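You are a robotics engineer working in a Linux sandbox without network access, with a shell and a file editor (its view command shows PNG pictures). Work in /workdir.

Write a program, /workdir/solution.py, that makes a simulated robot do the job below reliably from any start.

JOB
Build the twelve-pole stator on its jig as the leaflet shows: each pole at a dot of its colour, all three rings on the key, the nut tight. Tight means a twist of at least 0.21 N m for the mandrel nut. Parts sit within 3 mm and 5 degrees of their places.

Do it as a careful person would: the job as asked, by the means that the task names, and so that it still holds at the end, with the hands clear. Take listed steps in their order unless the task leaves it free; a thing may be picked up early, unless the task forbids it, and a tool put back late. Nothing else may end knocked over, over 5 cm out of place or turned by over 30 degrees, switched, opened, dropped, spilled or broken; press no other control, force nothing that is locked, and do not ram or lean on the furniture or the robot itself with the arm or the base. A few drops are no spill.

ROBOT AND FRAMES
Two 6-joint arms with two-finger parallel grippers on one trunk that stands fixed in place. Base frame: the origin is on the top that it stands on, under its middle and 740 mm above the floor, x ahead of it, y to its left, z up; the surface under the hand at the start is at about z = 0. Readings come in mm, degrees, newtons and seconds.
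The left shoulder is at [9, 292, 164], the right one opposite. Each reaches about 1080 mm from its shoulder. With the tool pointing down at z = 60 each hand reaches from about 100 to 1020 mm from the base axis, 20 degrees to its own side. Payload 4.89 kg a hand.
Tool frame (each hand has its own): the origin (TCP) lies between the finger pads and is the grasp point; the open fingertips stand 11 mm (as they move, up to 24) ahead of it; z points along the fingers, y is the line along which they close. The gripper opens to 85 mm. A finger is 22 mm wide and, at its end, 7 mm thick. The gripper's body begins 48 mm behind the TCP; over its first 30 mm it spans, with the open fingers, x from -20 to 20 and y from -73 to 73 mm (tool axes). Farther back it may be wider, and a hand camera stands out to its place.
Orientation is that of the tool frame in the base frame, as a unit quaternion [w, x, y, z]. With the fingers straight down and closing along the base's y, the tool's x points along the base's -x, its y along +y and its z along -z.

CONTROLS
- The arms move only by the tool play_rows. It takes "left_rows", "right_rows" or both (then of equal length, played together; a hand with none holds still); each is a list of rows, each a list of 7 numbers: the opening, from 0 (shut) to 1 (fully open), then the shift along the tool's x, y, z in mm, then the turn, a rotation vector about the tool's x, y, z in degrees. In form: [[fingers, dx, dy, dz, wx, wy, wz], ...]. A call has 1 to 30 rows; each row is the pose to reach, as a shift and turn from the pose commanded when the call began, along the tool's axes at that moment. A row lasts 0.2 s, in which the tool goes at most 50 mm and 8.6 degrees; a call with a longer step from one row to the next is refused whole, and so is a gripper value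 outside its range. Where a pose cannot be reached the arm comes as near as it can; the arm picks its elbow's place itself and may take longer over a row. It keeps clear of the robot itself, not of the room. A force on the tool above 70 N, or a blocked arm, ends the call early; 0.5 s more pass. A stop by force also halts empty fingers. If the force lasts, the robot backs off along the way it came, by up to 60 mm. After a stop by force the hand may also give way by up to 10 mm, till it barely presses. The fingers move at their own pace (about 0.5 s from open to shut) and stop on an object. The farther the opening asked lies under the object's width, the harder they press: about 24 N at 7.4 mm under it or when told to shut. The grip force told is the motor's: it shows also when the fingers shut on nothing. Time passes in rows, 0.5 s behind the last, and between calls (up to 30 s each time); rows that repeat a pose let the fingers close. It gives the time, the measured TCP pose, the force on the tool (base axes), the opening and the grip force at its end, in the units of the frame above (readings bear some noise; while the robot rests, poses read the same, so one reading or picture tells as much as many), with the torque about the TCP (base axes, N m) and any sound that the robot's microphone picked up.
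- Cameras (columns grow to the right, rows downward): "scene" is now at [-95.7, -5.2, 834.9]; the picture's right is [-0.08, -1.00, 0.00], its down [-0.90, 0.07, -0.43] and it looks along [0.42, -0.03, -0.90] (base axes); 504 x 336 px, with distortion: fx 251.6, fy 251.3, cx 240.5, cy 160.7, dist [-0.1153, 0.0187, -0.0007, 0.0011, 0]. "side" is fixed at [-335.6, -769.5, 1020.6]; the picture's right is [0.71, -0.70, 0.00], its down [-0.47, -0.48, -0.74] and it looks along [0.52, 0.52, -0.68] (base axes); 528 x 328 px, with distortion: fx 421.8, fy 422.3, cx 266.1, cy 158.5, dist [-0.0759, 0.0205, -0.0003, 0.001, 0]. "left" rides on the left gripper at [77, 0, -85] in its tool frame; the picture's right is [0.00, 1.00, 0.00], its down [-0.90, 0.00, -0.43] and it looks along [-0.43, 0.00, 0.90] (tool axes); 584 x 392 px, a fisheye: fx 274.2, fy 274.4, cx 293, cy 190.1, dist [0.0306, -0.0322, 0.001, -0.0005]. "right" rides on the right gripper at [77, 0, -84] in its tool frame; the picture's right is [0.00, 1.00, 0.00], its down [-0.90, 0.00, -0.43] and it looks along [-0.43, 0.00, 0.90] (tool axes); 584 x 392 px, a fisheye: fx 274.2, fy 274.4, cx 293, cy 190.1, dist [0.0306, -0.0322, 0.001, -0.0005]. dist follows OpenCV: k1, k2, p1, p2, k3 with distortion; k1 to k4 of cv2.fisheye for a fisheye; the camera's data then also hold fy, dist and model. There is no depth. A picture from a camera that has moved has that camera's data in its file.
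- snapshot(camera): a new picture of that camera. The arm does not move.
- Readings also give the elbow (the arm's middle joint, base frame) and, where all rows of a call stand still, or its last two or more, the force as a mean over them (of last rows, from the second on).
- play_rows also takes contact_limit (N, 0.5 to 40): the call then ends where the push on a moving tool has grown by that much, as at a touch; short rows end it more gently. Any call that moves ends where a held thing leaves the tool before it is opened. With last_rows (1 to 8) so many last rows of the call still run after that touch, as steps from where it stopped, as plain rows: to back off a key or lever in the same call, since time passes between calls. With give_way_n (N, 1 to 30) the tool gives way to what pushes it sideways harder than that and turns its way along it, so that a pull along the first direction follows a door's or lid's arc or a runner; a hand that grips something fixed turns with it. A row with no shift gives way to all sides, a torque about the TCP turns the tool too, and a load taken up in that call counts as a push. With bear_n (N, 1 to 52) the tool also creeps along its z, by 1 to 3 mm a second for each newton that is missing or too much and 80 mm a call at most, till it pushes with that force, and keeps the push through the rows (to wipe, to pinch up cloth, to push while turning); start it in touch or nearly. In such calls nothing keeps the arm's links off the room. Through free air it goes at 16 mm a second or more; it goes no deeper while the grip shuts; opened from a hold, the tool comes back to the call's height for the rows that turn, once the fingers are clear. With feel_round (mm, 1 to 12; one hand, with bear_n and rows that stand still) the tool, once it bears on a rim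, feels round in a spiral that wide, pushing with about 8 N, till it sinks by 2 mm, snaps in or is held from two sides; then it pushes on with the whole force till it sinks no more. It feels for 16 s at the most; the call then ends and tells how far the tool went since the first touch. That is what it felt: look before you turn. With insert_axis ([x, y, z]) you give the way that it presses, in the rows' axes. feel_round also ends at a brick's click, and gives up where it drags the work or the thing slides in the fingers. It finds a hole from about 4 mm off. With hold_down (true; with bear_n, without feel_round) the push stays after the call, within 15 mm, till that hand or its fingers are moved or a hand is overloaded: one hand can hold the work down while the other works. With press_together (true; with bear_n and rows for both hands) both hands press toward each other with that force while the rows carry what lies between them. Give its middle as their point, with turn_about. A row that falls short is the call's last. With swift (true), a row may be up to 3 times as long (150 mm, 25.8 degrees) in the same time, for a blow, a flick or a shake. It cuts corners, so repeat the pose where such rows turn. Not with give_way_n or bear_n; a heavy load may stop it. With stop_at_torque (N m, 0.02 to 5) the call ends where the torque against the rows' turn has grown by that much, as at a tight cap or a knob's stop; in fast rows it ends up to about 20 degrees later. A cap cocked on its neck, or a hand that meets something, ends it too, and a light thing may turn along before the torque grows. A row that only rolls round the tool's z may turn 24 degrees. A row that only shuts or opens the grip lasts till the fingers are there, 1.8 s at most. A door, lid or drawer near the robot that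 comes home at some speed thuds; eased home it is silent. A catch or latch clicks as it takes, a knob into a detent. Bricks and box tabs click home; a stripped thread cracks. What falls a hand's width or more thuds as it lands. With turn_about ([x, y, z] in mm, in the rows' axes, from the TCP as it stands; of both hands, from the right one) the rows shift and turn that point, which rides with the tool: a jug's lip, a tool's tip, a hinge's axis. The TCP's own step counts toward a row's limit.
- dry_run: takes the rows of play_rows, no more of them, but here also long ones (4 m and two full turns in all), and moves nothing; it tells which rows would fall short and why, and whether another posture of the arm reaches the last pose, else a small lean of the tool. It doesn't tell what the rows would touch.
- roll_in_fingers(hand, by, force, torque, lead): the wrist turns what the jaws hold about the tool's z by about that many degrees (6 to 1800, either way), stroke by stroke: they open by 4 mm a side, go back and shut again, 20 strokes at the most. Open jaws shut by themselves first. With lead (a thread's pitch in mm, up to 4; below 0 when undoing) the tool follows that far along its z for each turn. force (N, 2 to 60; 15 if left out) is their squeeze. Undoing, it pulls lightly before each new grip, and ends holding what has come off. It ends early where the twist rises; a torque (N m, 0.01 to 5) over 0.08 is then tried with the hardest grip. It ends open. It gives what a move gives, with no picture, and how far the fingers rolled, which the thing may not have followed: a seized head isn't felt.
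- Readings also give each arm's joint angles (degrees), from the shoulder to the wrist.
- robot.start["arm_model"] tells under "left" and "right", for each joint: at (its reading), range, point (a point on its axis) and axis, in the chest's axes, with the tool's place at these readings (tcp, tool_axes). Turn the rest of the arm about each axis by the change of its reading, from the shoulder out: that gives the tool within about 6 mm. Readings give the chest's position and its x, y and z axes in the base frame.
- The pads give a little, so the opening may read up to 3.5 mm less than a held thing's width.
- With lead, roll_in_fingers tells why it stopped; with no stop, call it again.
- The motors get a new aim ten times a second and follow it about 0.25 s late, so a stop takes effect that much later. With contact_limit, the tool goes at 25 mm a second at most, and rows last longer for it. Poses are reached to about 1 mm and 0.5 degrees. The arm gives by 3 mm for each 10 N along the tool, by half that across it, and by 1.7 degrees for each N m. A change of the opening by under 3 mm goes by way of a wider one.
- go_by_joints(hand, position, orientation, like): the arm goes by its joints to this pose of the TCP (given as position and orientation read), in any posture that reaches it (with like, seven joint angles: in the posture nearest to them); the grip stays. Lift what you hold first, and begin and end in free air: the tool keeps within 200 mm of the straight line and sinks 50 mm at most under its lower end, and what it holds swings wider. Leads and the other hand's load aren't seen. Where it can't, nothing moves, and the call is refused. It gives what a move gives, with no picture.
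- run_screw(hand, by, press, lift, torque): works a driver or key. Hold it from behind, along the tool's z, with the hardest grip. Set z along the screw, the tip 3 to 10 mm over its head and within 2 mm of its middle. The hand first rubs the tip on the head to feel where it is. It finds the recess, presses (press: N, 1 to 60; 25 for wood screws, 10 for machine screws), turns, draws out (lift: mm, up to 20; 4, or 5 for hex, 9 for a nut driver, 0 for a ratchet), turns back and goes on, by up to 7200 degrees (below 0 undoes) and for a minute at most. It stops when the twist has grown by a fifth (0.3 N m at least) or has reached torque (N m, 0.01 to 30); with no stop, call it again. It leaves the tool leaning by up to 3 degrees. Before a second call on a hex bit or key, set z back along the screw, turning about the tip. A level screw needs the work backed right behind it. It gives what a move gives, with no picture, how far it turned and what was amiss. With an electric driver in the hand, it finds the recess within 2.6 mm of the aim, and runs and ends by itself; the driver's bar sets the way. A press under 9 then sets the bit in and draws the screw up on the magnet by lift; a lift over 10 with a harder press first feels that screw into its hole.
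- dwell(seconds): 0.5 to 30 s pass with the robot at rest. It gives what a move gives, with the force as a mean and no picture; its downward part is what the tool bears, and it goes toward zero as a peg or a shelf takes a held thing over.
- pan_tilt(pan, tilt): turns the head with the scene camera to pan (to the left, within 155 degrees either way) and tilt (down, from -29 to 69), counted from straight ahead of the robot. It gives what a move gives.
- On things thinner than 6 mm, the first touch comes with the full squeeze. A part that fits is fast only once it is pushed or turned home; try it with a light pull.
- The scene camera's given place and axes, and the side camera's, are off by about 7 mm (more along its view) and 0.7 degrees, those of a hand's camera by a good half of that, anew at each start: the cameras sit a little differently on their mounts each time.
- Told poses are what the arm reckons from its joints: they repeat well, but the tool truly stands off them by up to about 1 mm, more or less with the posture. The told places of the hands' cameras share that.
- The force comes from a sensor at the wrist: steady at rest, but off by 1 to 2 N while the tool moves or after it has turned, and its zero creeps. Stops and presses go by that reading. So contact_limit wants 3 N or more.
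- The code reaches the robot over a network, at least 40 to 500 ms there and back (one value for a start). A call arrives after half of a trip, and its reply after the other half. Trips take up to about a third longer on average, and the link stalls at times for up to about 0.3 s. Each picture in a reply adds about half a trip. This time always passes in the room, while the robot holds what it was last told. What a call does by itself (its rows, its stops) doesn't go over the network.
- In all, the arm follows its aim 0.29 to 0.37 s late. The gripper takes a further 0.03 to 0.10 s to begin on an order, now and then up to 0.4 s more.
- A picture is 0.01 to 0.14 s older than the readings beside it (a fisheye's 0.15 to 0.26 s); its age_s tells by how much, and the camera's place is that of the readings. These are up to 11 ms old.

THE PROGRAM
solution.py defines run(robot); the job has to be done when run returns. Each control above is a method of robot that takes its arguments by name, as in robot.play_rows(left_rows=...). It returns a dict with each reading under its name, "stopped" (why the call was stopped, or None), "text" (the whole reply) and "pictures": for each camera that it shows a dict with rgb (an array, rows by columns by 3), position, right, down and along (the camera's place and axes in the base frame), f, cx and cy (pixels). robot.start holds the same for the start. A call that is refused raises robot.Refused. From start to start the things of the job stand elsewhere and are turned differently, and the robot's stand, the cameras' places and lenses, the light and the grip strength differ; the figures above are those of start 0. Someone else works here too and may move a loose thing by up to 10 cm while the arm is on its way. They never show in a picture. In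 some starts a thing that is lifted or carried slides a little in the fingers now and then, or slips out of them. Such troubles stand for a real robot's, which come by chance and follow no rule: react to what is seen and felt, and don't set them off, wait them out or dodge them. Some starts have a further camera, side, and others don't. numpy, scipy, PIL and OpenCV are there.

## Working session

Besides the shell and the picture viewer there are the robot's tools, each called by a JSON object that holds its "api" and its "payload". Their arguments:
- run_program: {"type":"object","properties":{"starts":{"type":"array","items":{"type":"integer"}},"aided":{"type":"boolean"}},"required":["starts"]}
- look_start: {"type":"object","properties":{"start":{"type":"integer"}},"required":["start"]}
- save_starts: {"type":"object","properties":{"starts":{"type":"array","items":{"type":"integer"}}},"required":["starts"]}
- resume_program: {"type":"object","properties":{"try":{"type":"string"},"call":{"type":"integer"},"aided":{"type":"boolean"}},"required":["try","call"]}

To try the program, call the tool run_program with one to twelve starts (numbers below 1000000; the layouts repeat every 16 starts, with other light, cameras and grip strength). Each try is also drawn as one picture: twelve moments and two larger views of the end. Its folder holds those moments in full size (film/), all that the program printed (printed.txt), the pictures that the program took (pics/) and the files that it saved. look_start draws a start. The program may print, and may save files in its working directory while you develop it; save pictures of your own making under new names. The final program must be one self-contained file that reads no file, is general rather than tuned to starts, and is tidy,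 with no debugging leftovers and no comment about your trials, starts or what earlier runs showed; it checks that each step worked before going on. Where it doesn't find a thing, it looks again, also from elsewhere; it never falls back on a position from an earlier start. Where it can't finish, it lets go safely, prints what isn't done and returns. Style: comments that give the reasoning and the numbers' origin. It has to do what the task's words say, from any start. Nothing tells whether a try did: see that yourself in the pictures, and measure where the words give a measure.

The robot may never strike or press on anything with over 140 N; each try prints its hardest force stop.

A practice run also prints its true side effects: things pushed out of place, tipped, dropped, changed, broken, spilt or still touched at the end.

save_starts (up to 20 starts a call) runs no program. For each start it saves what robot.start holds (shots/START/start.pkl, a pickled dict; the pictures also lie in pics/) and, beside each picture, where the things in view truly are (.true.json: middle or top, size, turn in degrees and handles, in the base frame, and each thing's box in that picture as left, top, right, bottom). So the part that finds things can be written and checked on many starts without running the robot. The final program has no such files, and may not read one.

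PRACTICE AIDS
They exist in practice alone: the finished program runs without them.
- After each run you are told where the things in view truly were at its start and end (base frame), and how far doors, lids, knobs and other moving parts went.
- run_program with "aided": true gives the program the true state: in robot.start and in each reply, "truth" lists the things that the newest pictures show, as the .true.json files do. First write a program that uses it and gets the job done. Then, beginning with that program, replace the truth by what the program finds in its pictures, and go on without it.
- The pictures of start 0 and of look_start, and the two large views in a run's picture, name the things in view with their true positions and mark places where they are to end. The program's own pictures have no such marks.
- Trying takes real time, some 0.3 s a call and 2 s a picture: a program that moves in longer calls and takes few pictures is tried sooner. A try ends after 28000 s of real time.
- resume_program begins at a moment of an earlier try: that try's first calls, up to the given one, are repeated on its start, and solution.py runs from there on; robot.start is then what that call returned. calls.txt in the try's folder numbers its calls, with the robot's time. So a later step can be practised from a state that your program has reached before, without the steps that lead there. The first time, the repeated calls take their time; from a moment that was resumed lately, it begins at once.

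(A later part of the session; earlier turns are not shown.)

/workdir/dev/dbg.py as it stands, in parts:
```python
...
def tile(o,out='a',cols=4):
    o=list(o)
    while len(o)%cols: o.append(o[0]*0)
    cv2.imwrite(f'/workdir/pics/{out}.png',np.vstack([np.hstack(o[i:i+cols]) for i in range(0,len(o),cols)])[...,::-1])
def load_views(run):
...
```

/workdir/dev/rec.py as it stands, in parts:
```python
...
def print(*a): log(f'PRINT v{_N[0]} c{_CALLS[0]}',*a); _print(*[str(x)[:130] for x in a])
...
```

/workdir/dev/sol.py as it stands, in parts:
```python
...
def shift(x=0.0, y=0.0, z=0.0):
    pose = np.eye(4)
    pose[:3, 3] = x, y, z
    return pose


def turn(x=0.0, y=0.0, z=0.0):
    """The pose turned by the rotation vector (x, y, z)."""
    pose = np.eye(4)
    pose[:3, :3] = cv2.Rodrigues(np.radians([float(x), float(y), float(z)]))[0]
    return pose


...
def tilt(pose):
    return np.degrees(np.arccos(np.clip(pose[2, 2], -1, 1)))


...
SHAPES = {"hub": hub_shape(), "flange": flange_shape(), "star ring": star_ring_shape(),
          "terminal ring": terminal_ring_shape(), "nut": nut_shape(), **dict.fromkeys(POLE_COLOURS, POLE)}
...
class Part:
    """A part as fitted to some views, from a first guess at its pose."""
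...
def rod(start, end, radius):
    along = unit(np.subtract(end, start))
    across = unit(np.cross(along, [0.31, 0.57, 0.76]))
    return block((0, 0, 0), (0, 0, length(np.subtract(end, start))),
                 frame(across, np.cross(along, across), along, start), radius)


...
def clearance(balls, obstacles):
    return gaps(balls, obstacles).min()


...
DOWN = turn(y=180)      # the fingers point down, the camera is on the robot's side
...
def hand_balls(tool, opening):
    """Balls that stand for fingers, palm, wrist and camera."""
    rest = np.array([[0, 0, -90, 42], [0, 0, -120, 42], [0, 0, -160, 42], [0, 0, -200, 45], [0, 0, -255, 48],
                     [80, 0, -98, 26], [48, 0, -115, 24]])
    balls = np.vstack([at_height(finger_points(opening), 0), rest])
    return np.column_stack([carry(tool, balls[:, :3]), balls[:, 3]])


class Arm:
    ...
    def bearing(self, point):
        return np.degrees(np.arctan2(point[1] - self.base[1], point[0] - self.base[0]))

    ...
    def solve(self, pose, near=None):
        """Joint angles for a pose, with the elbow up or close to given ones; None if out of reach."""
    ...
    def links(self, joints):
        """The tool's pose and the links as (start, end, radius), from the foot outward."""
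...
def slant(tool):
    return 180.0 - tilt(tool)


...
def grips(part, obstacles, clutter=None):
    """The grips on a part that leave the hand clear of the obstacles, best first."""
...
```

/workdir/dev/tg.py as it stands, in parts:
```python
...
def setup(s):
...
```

{"api": "run_program", "payload": {"starts": [5,10,1,13], "aided": true}}

```text
start 5: the program ran to its end; ended at 931 s after 490 calls; force stops 0; side effects: none; picture: runs/020_start5/film.png
truly, at the start (base frame, mm): slotted hub middle [449.0, 155.0, 10.0], turned -5.0 degrees; red pole middle [387.0, -217.0, 21.0], turned 61.0 degrees; yellow pole middle [242.0, 366.0, 21.0], turned -130.0 degrees; blue pole middle [154.0, 111.0, 21.0], turned 77.0 degrees; red pole middle [257.0, -243.0, 25.0], turned -130.0 degrees; yellow pole middle [307.0, 143.0, 25.0], turned 180.0 degrees; blue pole middle [367.0, -330.0, 21.0], turned -124.0 degrees; red pole middle [337.0, 63.0, 21.0], turned 20.0 degrees; yellow pole middle [321.0, 190.0, 25.0], turned 103.0 degrees; blue pole middle [276.0, -425.0, 21.0], turned 139.0 degrees; red pole middle [261.0, 247.0, 25.0], turned 13.0 degrees; yellow pole middle [247.0, -305.0, 25.0], turned 146.0 degrees; blue pole middle [307.0, -203.0, 25.0], turned 180.0 degrees; locking flange middle [410.0, 260.0, 9.0], turned -72.0 degrees; star ring middle [370.0, -75.0, 5.0], turned -10.0 degrees; terminal ring middle [456.0, -300.0, 9.0], turned 7.0 degrees
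truly, at the end (base frame, mm): slotted hub middle [275.0, -30.0, 28.0], turned 91.0 degrees; red pole middle [387.0, -217.0, 21.0], turned 61.0 degrees; yellow pole middle [242.0, 366.0, 21.0], turned -130.0 degrees; blue pole middle [154.0, 111.0, 21.0], turned 77.0 degrees; red pole middle [257.0, -243.0, 25.0], turned -130.0 degrees; yellow pole middle [307.0, 143.0, 25.0], turned 180.0 degrees; blue pole middle [367.0, -330.0, 21.0], turned -124.0 degrees; red pole middle [337.0, 63.0, 21.0], turned 20.0 degrees; yellow pole middle [321.0, 190.0, 25.0], turned 103.0 degrees; blue pole middle [276.0, -425.0, 21.0], turned 139.0 degrees; red pole middle [261.0, 247.0, 25.0], turned 13.0 degrees; yellow pole middle [247.0, -305.0, 25.0], turned 146.0 degrees; blue pole middle [307.0, -203.0, 25.0], turned 180.0 degrees; locking flange middle [529.0, 307.0, 9.0], turned 157.0 degrees; star ring middle [370.0, -75.0, 5.0], turned -10.0 degrees; terminal ring middle [456.0, -300.0, 9.0], turned 7.0 degrees
flange: it is not where it was
flange: a finger met something
flange: it is not where it was
flange: it is not where it was
flange: it is not where it was
flange: it is not where it was
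Stopped: the flange part could not be built in.
Not built in: 1 x flange, 1 x star ring, 1 x terminal ring, 1 x nut

start 10: the program ran to its end; ended at 705 s after 351 calls; force stops 0; side effects: none; picture: runs/020_start10/film.png
truly, at the start (base frame, mm): slotted hub middle [133.0, 37.0, 10.0], turned -128.0 degrees; red pole middle [257.0, -232.0, 25.0], turned 154.0 degrees; yellow pole middle [364.0, 340.0, 25.0], turned -163.0 degrees; blue pole middle [317.0, 261.0, 25.0], turned -163.0 degrees; red pole middle [199.0, -145.0, 25.0], turned 167.0 degrees; yellow pole middle [337.0, 86.0, 21.0], turned 53.0 degrees; blue pole middle [356.0, -417.0, 21.0], turned 85.0 degrees; red pole middle [357.0, 157.0, 21.0], turned 2.0 degrees; yellow pole middle [382.0, 281.0, 25.0], turned -163.0 degrees; blue pole middle [417.0, -370.0, 21.0], turned -170.0 degrees; red pole middle [173.0, 219.0, 21.0], turned 131.0 degrees; yellow pole middle [185.0, -206.0, 25.0], turned 167.0 degrees; blue pole middle [249.0, -175.0, 25.0], turned 139.0 degrees; locking flange middle [420.0, 29.0, 9.0], turned 7.0 degrees; star ring middle [459.0, -133.0, 5.0], turned -55.0 degrees; terminal ring middle [559.0, -204.0, 9.0], turned 24.0 degrees
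truly, at the end (base frame, mm): slotted hub middle [275.0, 20.0, 28.0], turned 90.0 degrees; red pole middle [257.0, -232.0, 25.0], turned 154.0 degrees; yellow pole middle [364.0, 340.0, 25.0], turned -163.0 degrees; blue pole middle [317.0, 261.0, 25.0], turned -163.0 degrees; red pole middle [199.0, -145.0, 25.0], turned 167.0 degrees; yellow pole middle [337.0, 86.0, 21.0], turned 53.0 degrees; blue pole middle [356.0, -417.0, 21.0], turned 85.0 degrees; red pole middle [357.0, 157.0, 21.0], turned 2.0 degrees; yellow pole middle [382.0, 281.0, 25.0], turned -163.0 degrees; blue pole middle [417.0, -370.0, 21.0], turned -170.0 degrees; red pole middle [173.0, 219.0, 21.0], turned 131.0 degrees; yellow pole middle [185.0, -206.0, 25.0], turned 167.0 degrees; blue pole middle [249.0, -175.0, 25.0], turned 139.0 degrees; locking flange middle [275.0, 20.0, 47.0], turned 89.0 degrees; star ring middle [459.0, -133.0, 5.0], turned -55.0 degrees; terminal ring middle [559.0, -204.0, 9.0], turned 24.0 degrees
flange: it is not where it was
star ring: no grip on it is in reach
star ring: no grip on it is in reach
star ring: no grip on it is in reach
star ring: no grip on it is in reach
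star ring: no grip on it is in reach
star ring: no grip on it is in reach
star ring: no grip on it is in reach
star ring: no grip on it is in reach
star ring: no grip on it is in reach
star ring: no grip on it is in reach
star ring: no grip on it is in reach
star ring: no grip on it is in reach
Stopped: the star ring part could not be built in.
Not built in: 1 x star ring, 1 x terminal ring, 1 x nut

start 1: the program ran to its end; ended at 1220 s after 604 calls; force stops 0; side effects: none; picture: runs/020_start1/film.png
truly, at the start (base frame, mm): slotted hub middle [378.0, 34.0, 10.0], turned 32.0 degrees; red pole middle [333.0, -302.0, 25.0], turned -178.0 degrees; yellow pole middle [350.0, 270.0, 25.0], turned 174.0 degrees; blue pole middle [276.0, 215.0, 25.0], turned 174.0 degrees; red pole middle [213.0, -95.0, 22.0], turned 64.0 degrees; yellow pole middle [174.0, -13.0, 21.0], turned 109.0 degrees; blue pole middle [175.0, -253.0, 21.0], turned 129.0 degrees; red pole middle [131.0, 154.0, 21.0], turned -151.0 degrees; yellow pole middle [367.0, 211.0, 25.0], turned 114.0 degrees; blue pole middle [353.0, -341.0, 25.0], turned -87.0 degrees; red pole middle [53.0, 104.0, 21.0], turned -125.0 degrees; yellow pole middle [286.0, -295.0, 25.0], turned 88.0 degrees; blue pole middle [346.0, -218.0, 25.0], turned -123.0 degrees; locking flange middle [459.0, 190.0, 9.0], turned -11.0 degrees; star ring middle [374.0, -77.0, 5.0], turned 84.0 degrees; terminal ring middle [458.0, -195.0, 9.0], turned -126.0 degrees
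truly, at the end (base frame, mm): slotted hub middle [275.0, -30.0, 28.0], turned 90.0 degrees; red pole middle [333.0, -302.0, 25.0], turned -178.0 degrees; yellow pole middle [350.0, 270.0, 25.0], turned 172.0 degrees; blue pole middle [275.0, 216.0, 25.0], turned 173.0 degrees; red pole middle [213.0, -95.0, 22.0], turned 64.0 degrees; yellow pole middle [174.0, -13.0, 21.0], turned 109.0 degrees; blue pole middle [175.0, -253.0, 21.0], turned 129.0 degrees; red pole middle [131.0, 154.0, 21.0], turned -151.0 degrees; yellow pole middle [364.0, 210.0, 25.0], turned 115.0 degrees; blue pole middle [353.0, -341.0, 25.0], turned -87.0 degrees; red pole middle [53.0, 104.0, 21.0], turned -125.0 degrees; yellow pole middle [286.0, -295.0, 25.0], turned 88.0 degrees; blue pole middle [346.0, -218.0, 25.0], turned -123.0 degrees; locking flange middle [275.0, -30.0, 47.0], turned 89.0 degrees; star ring middle [374.0, -77.0, 5.0], turned 84.0 degrees; terminal ring middle [458.0, -195.0, 9.0], turned -126.0 degrees
flange: a finger met something
flange: it is not where it was
flange: stopped in row 3 (right hand): the held thing left the tool
flange: a finger met something
flange: it has slid in the fingers
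star ring: no grip on it is in reach
star ring: no grip on it is in reach
star ring: no grip on it is in reach
star ring: no grip on it is in reach
star ring: no grip on it is in reach
star ring: no grip on it is in reach
star ring: no grip on it is in reach
star ring: no grip on it is in reach
star ring: no grip on it is in reach
star ring: no grip on it is in reach
star ring: no grip on it is in reach
star ring: no grip on it is in reach
Stopped: the star ring part could not be built in.
Not built in: 1 x star ring, 1 x terminal ring, 1 x nut

start 13: the program ran to its end; ended at 816 s after 389 calls; force stops 0; side effects: none; picture: runs/020_start13/film.png
truly, at the start (base frame, mm): slotted hub middle [372.0, 79.0, 10.0], turned -75.0 degrees; red pole middle [280.0, -224.0, 25.0], turned -155.0 degrees; yellow pole middle [348.0, 328.0, 21.0], turned 78.0 degrees; blue pole middle [210.0, 254.0, 25.0], turned -108.0 degrees; red pole middle [104.0, -160.0, 21.0], turned 139.0 degrees; yellow pole middle [286.0, 180.0, 25.0], turned -4.0 degrees; blue pole middle [2.0, -230.0, 21.0], turned 110.0 degrees; red pole middle [190.0, 140.0, 25.0], turned 92.0 degrees; yellow pole middle [258.0, 247.0, 25.0], turned 178.0 degrees; blue pole middle [255.0, -317.0, 25.0], turned 108.0 degrees; red pole middle [105.0, 192.0, 21.0], turned 147.0 degrees; yellow pole middle [180.0, -211.0, 25.0], turned 143.0 degrees; blue pole middle [283.0, -130.0, 21.0], turned -17.0 degrees; locking flange middle [97.0, -2.0, 9.0], turned -178.0 degrees; star ring middle [380.0, -110.0, 5.0], turned -104.0 degrees; terminal ring middle [364.0, -216.0, 9.0], turned 88.0 degrees
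truly, at the end (base frame, mm): slotted hub middle [225.0, -30.0, 28.0], turned 90.0 degrees; red pole middle [280.0, -224.0, 25.0], turned -155.0 degrees; yellow pole middle [348.0, 328.0, 21.0], turned 78.0 degrees; blue pole middle [210.0, 254.0, 25.0], turned -108.0 degrees; red pole middle [104.0, -160.0, 21.0], turned 139.0 degrees; yellow pole middle [286.0, 180.0, 25.0], turned -4.0 degrees; blue pole middle [2.0, -230.0, 21.0], turned 110.0 degrees; red pole middle [190.0, 140.0, 25.0], turned 92.0 degrees; yellow pole middle [258.0, 247.0, 25.0], turned 178.0 degrees; blue pole middle [255.0, -317.0, 25.0], turned 108.0 degrees; red pole middle [105.0, 192.0, 21.0], turned 147.0 degrees; yellow pole middle [180.0, -211.0, 25.0], turned 143.0 degrees; blue pole middle [272.0, -134.0, 21.0], turned -10.0 degrees; locking flange middle [225.0, -30.0, 47.0], turned 92.0 degrees; star ring middle [381.0, -112.0, 4.0], turned -104.0 degrees; terminal ring middle [364.0, -216.0, 9.0], turned 88.0 degrees
flange: stopped in row 1 (right hand): the held thing left the tool
flange: it is not where it was
star ring: no grip on it is in reach
star ring: no grip on it is in reach
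star ring: no grip on it is in reach
star ring: no grip on it is in reach
star ring: no grip on it is in reach
star ring: no grip on it is in reach
star ring: no grip on it is in reach
star ring: no grip on it is in reach
star ring: no grip on it is in reach
star ring: no grip on it is in reach
star ring: no grip on it is in reach
star ring: no grip on it is in reach
Stopped: the star ring part could not be built in.
Not built in: 1 x star ring, 1 x terminal ring, 1 x nut
```

```bash
cd /workdir; for s in 5 1 13 10; do echo == $s; grep -v "lower\|dots\|sight\|twists\|no grip\|^stock\|unreach" runs/020_start$s/log.txt | cut -c1-150 | sed -n 7,40p | sed 's/ cpu[0-9]*//; s/true locking//'; done
```

```text
== 5
INSPECT v29 c136 right flange [410.81 260.64   8.8 ] 19 0  flange [410.0, 260.0, 9.0] y-72.0 t0
  grasp c148 [  3.53 -13.17  29.28] slant 60 60 34.0 44.8 False
  set down c159 [479.71 240.02  25.93]
FLIPPED flange
INSPECT v34 c175 left flange [466.61 252.89   7.58] 67 178  flange [466.0, 253.0, 9.0] y163.0 t180
  grasp c185 [10.5   6.06 -9.9 ] slant 135 45 56.8 67.8 False
  set down c196 [480.42 279.74  29.55]
INSPECT v37 c204 left flange [511.33 302.48   8.15] 65 178  flange [511.0, 303.0, 9.0] y163.0 t180
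  grasp c214 [ -8.42   8.42 -10.26] slant 135 44 56.8 67.8 False
  set down c225 [479.79 260.59  29.46]
PRINT v40 c231 flange: it is not where it was
INSPECT v44 c243 left flange [517.25 291.44   7.49] -180 179  flange [517.0, 292.0, 9.0] y-86.0 t180
  grasp c253 [ -3.04 -11.36 -10.14] slant 135 45 56.8 67.8 False
  set down c264 [479.89 260.46  29.89]
INSPECT v47 c270 left flange [505.55 295.76   7.26] 84 177  flange [505.0, 296.0, 9.0] y37.0 t180
PRINT v48 c280 flange: a finger met something
comb v50 [('flange', array([508., 298.,   8.]), 177, 1.48, ' flange [508.0, 298.0, 9.0] y36.0 t180')]
INSPECT v52 c296 right flange [507.65 297.89   8.43] -53 179  flange [508.0, 298.0, 9.0] y36.0 t180
  grasp c306 [ 3.2  11.92 -9.98] slant 135 45 56.8 67.8 False
  set down c317 [479.85 259.96  30.21]
PRINT v55 c331 flange: it is not where it was
INSPECT v59 c343 left flange [528.31 255.23   7.26] 0 178  flange [528.0, 256.0, 9.0] y161.0 t180
  grasp c355 [ 10.14  -5.85 -10.58] slant 135 45 56.8 67.8 False
  set down c366 [479.98 280.29  29.45]
PRINT v62 c374 flange: it is not where it was
comb v64 [('flange', array([529., 307.,   5.]), 176, 0.58, ' flange [529.0, 307.0, 9.0] y157.0 t180')]
comb v74 [('flange', array([212., 266.,  31.]), 95, 0.47, 'true red pole [261.0, 247.0, 25.0] y13.0 t0')]
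PRINT v76 c426 flange: it is not where it was
comb v78 [('flange', array([197., 182.,  47.]), 93, 0.48, 'true blue pole [154.0, 111.0, 21.0] y77.0 t0')]
comb v88 [('flange', array([ 254., -367.,   25.]), 85, 0.49, 'true blue pole [276.0, -425.0, 21.0] y139.0 t0')]
PRINT v90 c484 flange: it is not where it was
PRINT v90 c484 Stopped: the flange part could not be built in.
PRINT v90 c490 Not built in: 1 x flange, 1 x star ring, 1 x terminal ring, 1 x nut
END 407
== 1
INSPECT v39 c170 left flange [459.07 190.69   8.81] 79 0  flange [459.0, 190.0, 9.0] y-11.0 t0
  grasp c182 [  6.82 -11.82  28.87] slant 60 60 34.0 44.8 False
  set down c193 [479.92 259.54  25.58]
FLIPPED flange
INSPECT v44 c205 left flange [468.81 253.59   7.29] 163 180  flange [469.0, 253.0, 9.0] y-115.0 t180
  grasp c215 [  3.1  -11.56 -10.  ] slant 135 46 56.7 67.8 False
  set down c226 [439.48 260.45  30.06]
INSPECT v47 c234 left flange [401.75 230.5    7.62] -17 179  flange [402.0, 230.0, 9.0] y-135.0 t180
PRINT v48 c244 flange: a finger met something
comb v50 [('flange', array([398., 225.,   8.]), 178, 1.5, ' flange [399.0, 224.0, 9.0] y-131.0 t180')]
INSPECT v52 c258 left flange [398.53 224.55   7.77] 175 179  flange [399.0, 224.0, 9.0] y-131.0 t180
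  grasp c270 [ -5.94  10.29 -10.83] slant 135 45 56.7 62.8 False
  set down c281 [440.02 259.69  28.66]
PRINT v55 c289 flange: it is not where it was
INSPECT v59 c301 left flange [421.83 300.14   7.34] -163 179  flange [422.0, 300.0, 9.0] y-72.0 t180
  grasp c311 [ 10.49  -6.06 -10.33] slant 135 45 56.7 67.8 False
  set down c322 [439.72 279.65  30.51]
INSPECT v62 c336 right flange [432.46 306.58   7.38] 77 179  flange [432.0, 307.0, 9.0] y168.0 t180
PRINT v63 c348 flange: stopped in row 3 (right hand): the held thing left the tool
INSPECT v67 c365 left flange [439.17 277.56   7.52] -163 179  flange [439.0, 277.0, 9.0] y167.0 t180
PRINT v68 c373 flange: a finger met something
comb v70 [('flange', array([436., 282.,   7.]), 171, 1.61, ' flange [436.0, 282.0, 9.0] y167.0 t180')]
INSPECT v72 c385 left flange [435.96 282.54   7.29] 7 179  flange [436.0, 282.0, 9.0] y167.0 t180
  grasp c395 [12.88  7.44 -6.53] slant 120 60 56.7 67.8 False
  set down c406 [480.38 260.12  29.61]
INSPECT v75 c412 left flange [477.35 228.49   8.51] 151 0  flange [477.0, 228.0, 9.0] y61.0 t0
  grasp c424 [-0.61  0.   33.11] slant 0 0 34.0 44.8 True
  held 3.3 [ 1.9 -0.   3. ] 2.8 [1.46 0.66] TRUE v76 [1.9 0.4 3.6] yaw 2 t1
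PRINT v77 c433 flange: it has slid in the fingers
  set down c442 [200.25  79.81   8.54]
INSPECT v79 c450 left flange [200.04  79.44   8.29] -178 0  flange [200.0, 79.0, 9.0] y92.0 t0
  grasp c460 [ 0.11  0.03 32.78] slant 0 0 34.0 44.8 True
  held 0.4 [-0.1 -0.1 -0.5] 1.5 [1.44 0.63] TRUE v80 [-0.2  0.5  0.2] yaw -1 t0
  press 0.2 [-1.24  1.79  8.01]
== 13
INSPECT v29 c134 right flange [96.86 -1.2   8.86] -88 0  flange [97.0, -2.0, 9.0] y-178.0 t0
  grasp c146 [-6.65 11.53 28.51] slant 60 60 33.6 44.8 False
   HEARD 150 heard: thud
PRINT v30 c152 flange: stopped in row 1 (right hand): the held thing left the tool
INSPECT v34 c171 right flange [ 326.38 -123.9     8.67] -123 180  flange [326.0, -124.0, 9.0] y-32.0 t180
  grasp c181 [  5.62   5.62 -12.7 ] slant 150 30 56.7 67.8 False
  set down c190 [379.94 -20.24  30.08]
FLIPPED flange
INSPECT v39 c202 right flange [352.22 -35.99   8.06] -127 179  flange [352.0, -37.0, 9.0] y5.0 t180
  grasp c214 [  0.    12.41 -10.74] slant 135 46 56.7 67.8 False
  set down c227 [380.19 -20.23  32.44]
PRINT v42 c235 flange: it is not where it was
INSPECT v46 c247 right flange [375.92 -66.19   8.47] 12 177  flange [376.0, -67.0, 9.0] y124.0 t178
  grasp c259 [ -3.14 -11.71  -9.81] slant 135 48 56.7 67.8 False
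  set down c270 [380.5  -19.95  29.61]
INSPECT v49 c278 right flange [384.72  11.48   8.34] 159 0  flange [385.0, 11.0, 9.0] y71.0 t0
  grasp c290 [-0.2  -0.05 32.62] slant 0 0 34.0 44.8 True
  held 0.0 [ 0.4  0.  -0.7] 1.9 [1.51 0.6 ] TRUE v50 [-0.3  0.8  0.8] yaw 2 t0
  press -0.1 [-1.52 -1.45  7.87]
INSPECT v54 c316 right star ring [ 381.14 -110.82    4.91] -14 0 true star ring [381.0, -112.0, 4.0] y-104.0 t0
INSPECT v56 c322 right star ring [ 380.99 -110.72    4.75] -14 0 true star ring [381.0, -112.0, 4.0] y-104.0 t0
INSPECT v58 c328 right star ring [ 381.15 -110.69    4.45] -14 0 true star ring [381.0, -112.0, 4.0] y-104.0 t0
INSPECT v60 c334 right star ring [ 381.05 -110.69    4.45] -14 0 true star ring [381.0, -112.0, 4.0] y-104.0 t0
INSPECT v62 c340 right star ring [ 381.09 -110.75    4.68] -14 0 true star ring [381.0, -112.0, 4.0] y-104.0 t0
INSPECT v64 c346 right star ring [ 380.98 -110.79    4.88] -14 0 true star ring [381.0, -112.0, 4.0] y-104.0 t0
INSPECT v66 c352 right star ring [ 381.08 -110.66    4.48] -14 0 true star ring [381.0, -112.0, 4.0] y-104.0 t0
INSPECT v69 c363 right star ring [ 380.96 -110.76    4.45] -14 0 true star ring [381.0, -112.0, 4.0] y-104.0 t0
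INSPECT v71 c369 right star ring [ 381.14 -110.83    4.43] -14 0 true star ring [381.0, -112.0, 4.0] y-104.0 t0
INSPECT v73 c375 right star ring [ 381.   -110.71    4.41] -14 0 true star ring [381.0, -112.0, 4.0] y-104.0 t0
INSPECT v75 c381 right star ring [ 380.95 -110.76    4.52] -14 0 true star ring [381.0, -112.0, 4.0] y-104.0 t0
INSPECT v77 c387 right star ring [ 381.07 -110.81    4.34] -14 0 true star ring [381.0, -112.0, 4.0] y-104.0 t0
PRINT v77 c387 Stopped: the star ring part could not be built in.
PRINT v77 c389 Not built in: 1 x star ring, 1 x terminal ring, 1 x nut
END 140
== 10
INSPECT v29 c128 left flange [419.94  28.91   8.44] 97 0  flange [420.0, 29.0, 9.0] y7.0 t0
  grasp c140 [-13.19   3.53  29.15] slant 60 60 34.1 44.8 False
  set down c151 [440.25 -39.71  25.6 ]
FLIPPED flange
INSPECT v34 c167 right flange [429.95 -28.63   6.74] 43 179  flange [430.0, -29.0, 9.0] y-18.0 t180
  grasp c179 [ -0.   -12.18 -10.34] slant 135 46 56.9 67.8 False
  set down c192 [440.28 -40.19  29.01]
PRINT v37 c200 flange: it is not where it was
INSPECT v41 c212 right flange [440.58 -80.06   7.44] 7 179  flange [441.0, -80.0, 9.0] y120.0 t180
  grasp c224 [ 3.78 14.11 -6.75] slant 120 59 56.9 67.8 False
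  set down c235 [460.07 -40.24  29.04]
INSPECT v44 c243 right flange [444.77 -17.48   7.6 ] 17 0  flange [445.0, -18.0, 9.0] y-74.0 t0
  grasp c253 [-0.03  0.   32.49] slant 0 0 34.1 44.8 True
  held 0.3 [-0.6 -0.1  0.3] 0.9 [1.22 0.65] TRUE v45 [ 0.1 -0.1 -0.4] yaw -1 t0
  press 0.2 [-1.09 -1.17  7.82]
INSPECT v49 c283 right star ring [ 458.92 -132.89    4.14] 35 0 true star ring [459.0, -133.0, 5.0] y-55.0 t0
INSPECT v51 c289 right star ring [ 459.03 -132.93    3.96] 35 0 true star ring [459.0, -133.0, 5.0] y-55.0 t0
INSPECT v53 c295 right star ring [ 458.97 -132.85    4.22] 35 0 true star ring [459.0, -133.0, 5.0] y-55.0 t0
INSPECT v55 c301 right star ring [ 458.92 -132.87    4.23] 35 0 true star ring [459.0, -133.0, 5.0] y-55.0 t0
INSPECT v57 c307 right star ring [ 458.84 -132.86    4.3 ] 35 0 true star ring [459.0, -133.0, 5.0] y-55.0 t0
INSPECT v59 c313 right star ring [ 458.89 -133.11    4.34] 35 0 true star ring [459.0, -133.0, 5.0] y-55.0 t0
INSPECT v61 c319 right star ring [ 458.96 -132.95    4.13] 35 0 true star ring [459.0, -133.0, 5.0] y-55.0 t0
INSPECT v63 c325 right star ring [ 458.88 -132.88    4.05] 35 0 true star ring [459.0, -133.0, 5.0] y-55.0 t0
INSPECT v65 c331 right star ring [ 459.05 -133.      4.39] 35 0 true star ring [459.0, -133.0, 5.0] y-55.0 t0
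INSPECT v67 c337 right star ring [ 458.97 -132.88    4.25] 35 0 true star ring [459.0, -133.0, 5.0] y-55.0 t0
INSPECT v69 c343 right star ring [ 458.97 -133.09    4.09] 35 0 true star ring [459.0, -133.0, 5.0] y-55.0 t0
INSPECT v71 c349 right star ring [ 458.97 -132.94    4.23] 35 0 true star ring [459.0, -133.0, 5.0] y-55.0 t0
PRINT v71 c349 Stopped: the star ring part could not be built in.
PRINT v71 c351 Not built in: 1 x star ring, 1 x terminal ring, 1 x nut
END 112
```

```bash
cd /workdir/dev; export OMP_NUM_THREADS=1; cat > sd2.py <<'E'
from tg import *
j=setup(8); b=j.bench; c=j.cell; arm=c.arms[1]
for pos in((420,-200),(380,150)):
 for sl in(-45,-60,-70,55,65):
  row=[]
  for yaw in range(0,360,30):
    tool=shift(*pos,12 if sl<0 else 45)@turn(z=yaw+arm.bearing(pos))@DOWN@turn(y=sl); q=arm.solve(tool)
    if q is None: row.append('-'); continue
    t,L=arm.links(q); hand=hand_balls(t,65)
    row.append(f"{min(min(s[2],e[2])-rr for s,e,rr in L[2:]):.0f}/{clearance(hand,[rod(*l) for l in L[:6]]):.0f}")
  print(pos,sl,'camup' if tool[2,0]>0 else 'camdown',round((hand[:,2]-hand[:,3])[-7:].min()),' '.join(row))
p=Part.__new__(Part); p.name='star ring'; p.shape=SHAPES[p.name]; p.pose=shift(420,-200,8.6)@turn(x=180)
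seen={}
for g in grips(p,c.fixtures): seen.setdefault((round(slant(g.pose)),(p.pose@g.pose)[2,0]>0,round(tilt(g.resting))),(p.pose@g.pose)[2,3].round())
print(seen)
E
python3 sd2.py; sed -n '/^def fingertip/,/^class /p' src/c_view.py | head -50
```

```text
(420, -200) -45 camdown -1 - - 66/61 66/62 66/65 - 66/70 66/63 66/55 66/47 66/53 66/44
(420, -200) -60 camdown -34 - - 37/60 37/62 37/64 - - 37/60 37/47 37/33 33/37 -1/31
(420, -200) -70 camdown -56 - - 15/59 15/61 15/64 - - 15/59 15/43 15/24 -21/17 -
(420, -200) 55 camup 55 80/70 80/52 80/9 80/18 80/43 56/39 - - 80/60 80/62 80/64 80/67
(420, -200) 65 camup 41 59/70 59/51 59/3 59/3 40/31 - - - 59/60 59/61 59/64 59/67
(380, 150) -45 camdown -1 66/56 66/60 66/61 66/62 66/64 66/66 - 66/63 66/54 66/47 66/53 66/64
(380, 150) -60 camdown -34 -2/40 18/49 37/59 37/60 37/63 - - 37/61 37/46 37/32 27/41 -1/52
(380, 150) -70 camdown -56 -51/32 -37/38 15/58 15/60 15/62 - - 15/60 15/41 15/22 -29/28 -50/45
(380, 150) 55 camup 55 80/70 80/45 80/8 80/24 80/44 57/58 55/48 76/55 80/60 80/61 80/63 80/66
(380, 150) 65 camup 41 - 59/26 59/-0 59/13 33/34 8/50 - 24/46 59/59 59/60 59/63 59/66
{(150, np.False_, 95): np.float64(24.0), (150, np.True_, 100): np.float64(24.0), (165, np.False_, 110): np.float64(24.0), (165, np.True_, 115): np.float64(24.0), (165, np.True_, 110): np.float64(24.0), (180, np.True_, 125): np.float64(21.0), (180, np.False_, 125): np.float64(21.0), (180, np.True_, 130): np.float64(21.0), (180, np.False_, 130): np.float64(21.0)}
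def fingertip(opening):
    """How far the fingertips stand ahead of the TCP. They swing on 57 mm links,
    from 11 mm when open to 24 mm when shut."""
    return 24.8 - 57.0 + np.sqrt(57.0 ** 2 - (opening / 2 - 5.0) ** 2)


def gripper_boxes(opening):
    """Boxes (low corner, high corner) in the tool frame that enclose the gripper:
    pad, bracket, knuckle and links of each finger, then the palm."""
    y, z = opening / 2, fingertip(opening)
    finger = np.array([[[-11, y, z - 38], [11, y + 7, z]],
                       [[-8, y + 7, z - 38], [8, y + 13.5, z - 6]],
                       [[-14, y, z - 58], [14, y + 37, z - 38]],
                       [[-20, min(y, 20), -75], [20, max(y + 37, 64), z - 50]]], float)
    other = np.sort(finger * [1, -1, 1], axis=1)
    return np.concatenate([finger, other, [[[-38, -42, -140], [38, 42, -60]]]])


def balanced(rgb):
    """Takes out the colour cast: most of what is pale in a picture is the grey bench."""
    pixels = rgb[::4, ::4].reshape(-1, 3)
    pale = pixels[(pixels.min(1) > 0.7 * pixels.max(1)) & (pixels.min(1) > 60) & (pixels.max(1) < 240)]
    if len(pale) < 100:
        return rgb
    return rgb / np.median(pale / pale.mean(1, keepdims=True), 0)


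HUES = {"red": (-25, 9), "copper": (9, 37), "yellow": (37, 68), "green": (95, 170), "blue": (205, 250)}


def colour_maps(rgb):
    """For each colour, how surely each pixel has it (0 to 1)."""
    hue, saturation, value = cv2.split(cv2.cvtColor(cv2.GaussianBlur(rgb, (0, 0), 0.7).clip(0), cv2.COLOR_RGB2HSV))
    vivid = np.clip((saturation * value / (value + 12) - 0.16) / 0.14, 0, 1)  # 12 hushes the grain in the dark
    return {name: vivid * np.clip(((high - low) / 2 - np.abs(wrap(hue - (low + high) / 2))) / 6 + 0.5, 0, 1)
            for name, (low, high) in HUES.items()}


def level_grid(low, high, pitch, z):
    """Points of a level rectangle; the first index runs along x."""
    axes = [np.arange(a, b + pitch / 2, pitch) for a, b in zip(low, high)]
    return at_height(np.stack(np.meshgrid(*axes, indexing="ij"), -1), z)


class View:
```

```bash
cd /workdir/dev; export OMP_NUM_THREADS=1; cat > sh2.py <<'E'
from dbg import *
o=[]
for a in sys.argv[1:]:
    if '_' in a: V={v.n:v for v in load_views(a)}; continue
    v=V[int(a)]; im=(255*(v.raw/255.)**.7).astype(np.uint8).copy(); cv2.putText(im,f'{a} {v.tag}',(3,14),0,.5,(255,255,0),1); o.append(im); print(a,v.tool[:3,3],v.tool[:3,2],v.tool[:3,0],v.opening if hasattr(v,'opening') else '')
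tile(o,'a',2 if len(o)<5 else 3)
E
python3 sh2.py 020_start5 47 62 020_start1 67 47; sed -n 279,283p ../runs/020_start5/calls.txt
```

```text
47 [471.8 268.8  51.4] [ 0.58  0.47 -0.67] [-0.52 -0.43 -0.74] 
62 [519.1 291.8 232. ] [-0.17 -0.05 -0.98] [-0.94 -0.28  0.18] 
67 [461.6 242.3  54.1] [-0.38  0.6  -0.7 ] [-0.37  0.6   0.71] 
47 [424.4 265.7  54.6] [-0.38 -0.59 -0.71] [-0.37 -0.6   0.71] 
279 500.8 s play_rows
280 502.1 s play_rows
281 502.4 s dry_run
282 506.1 s play_rows
283 506.2 s snapshot
```

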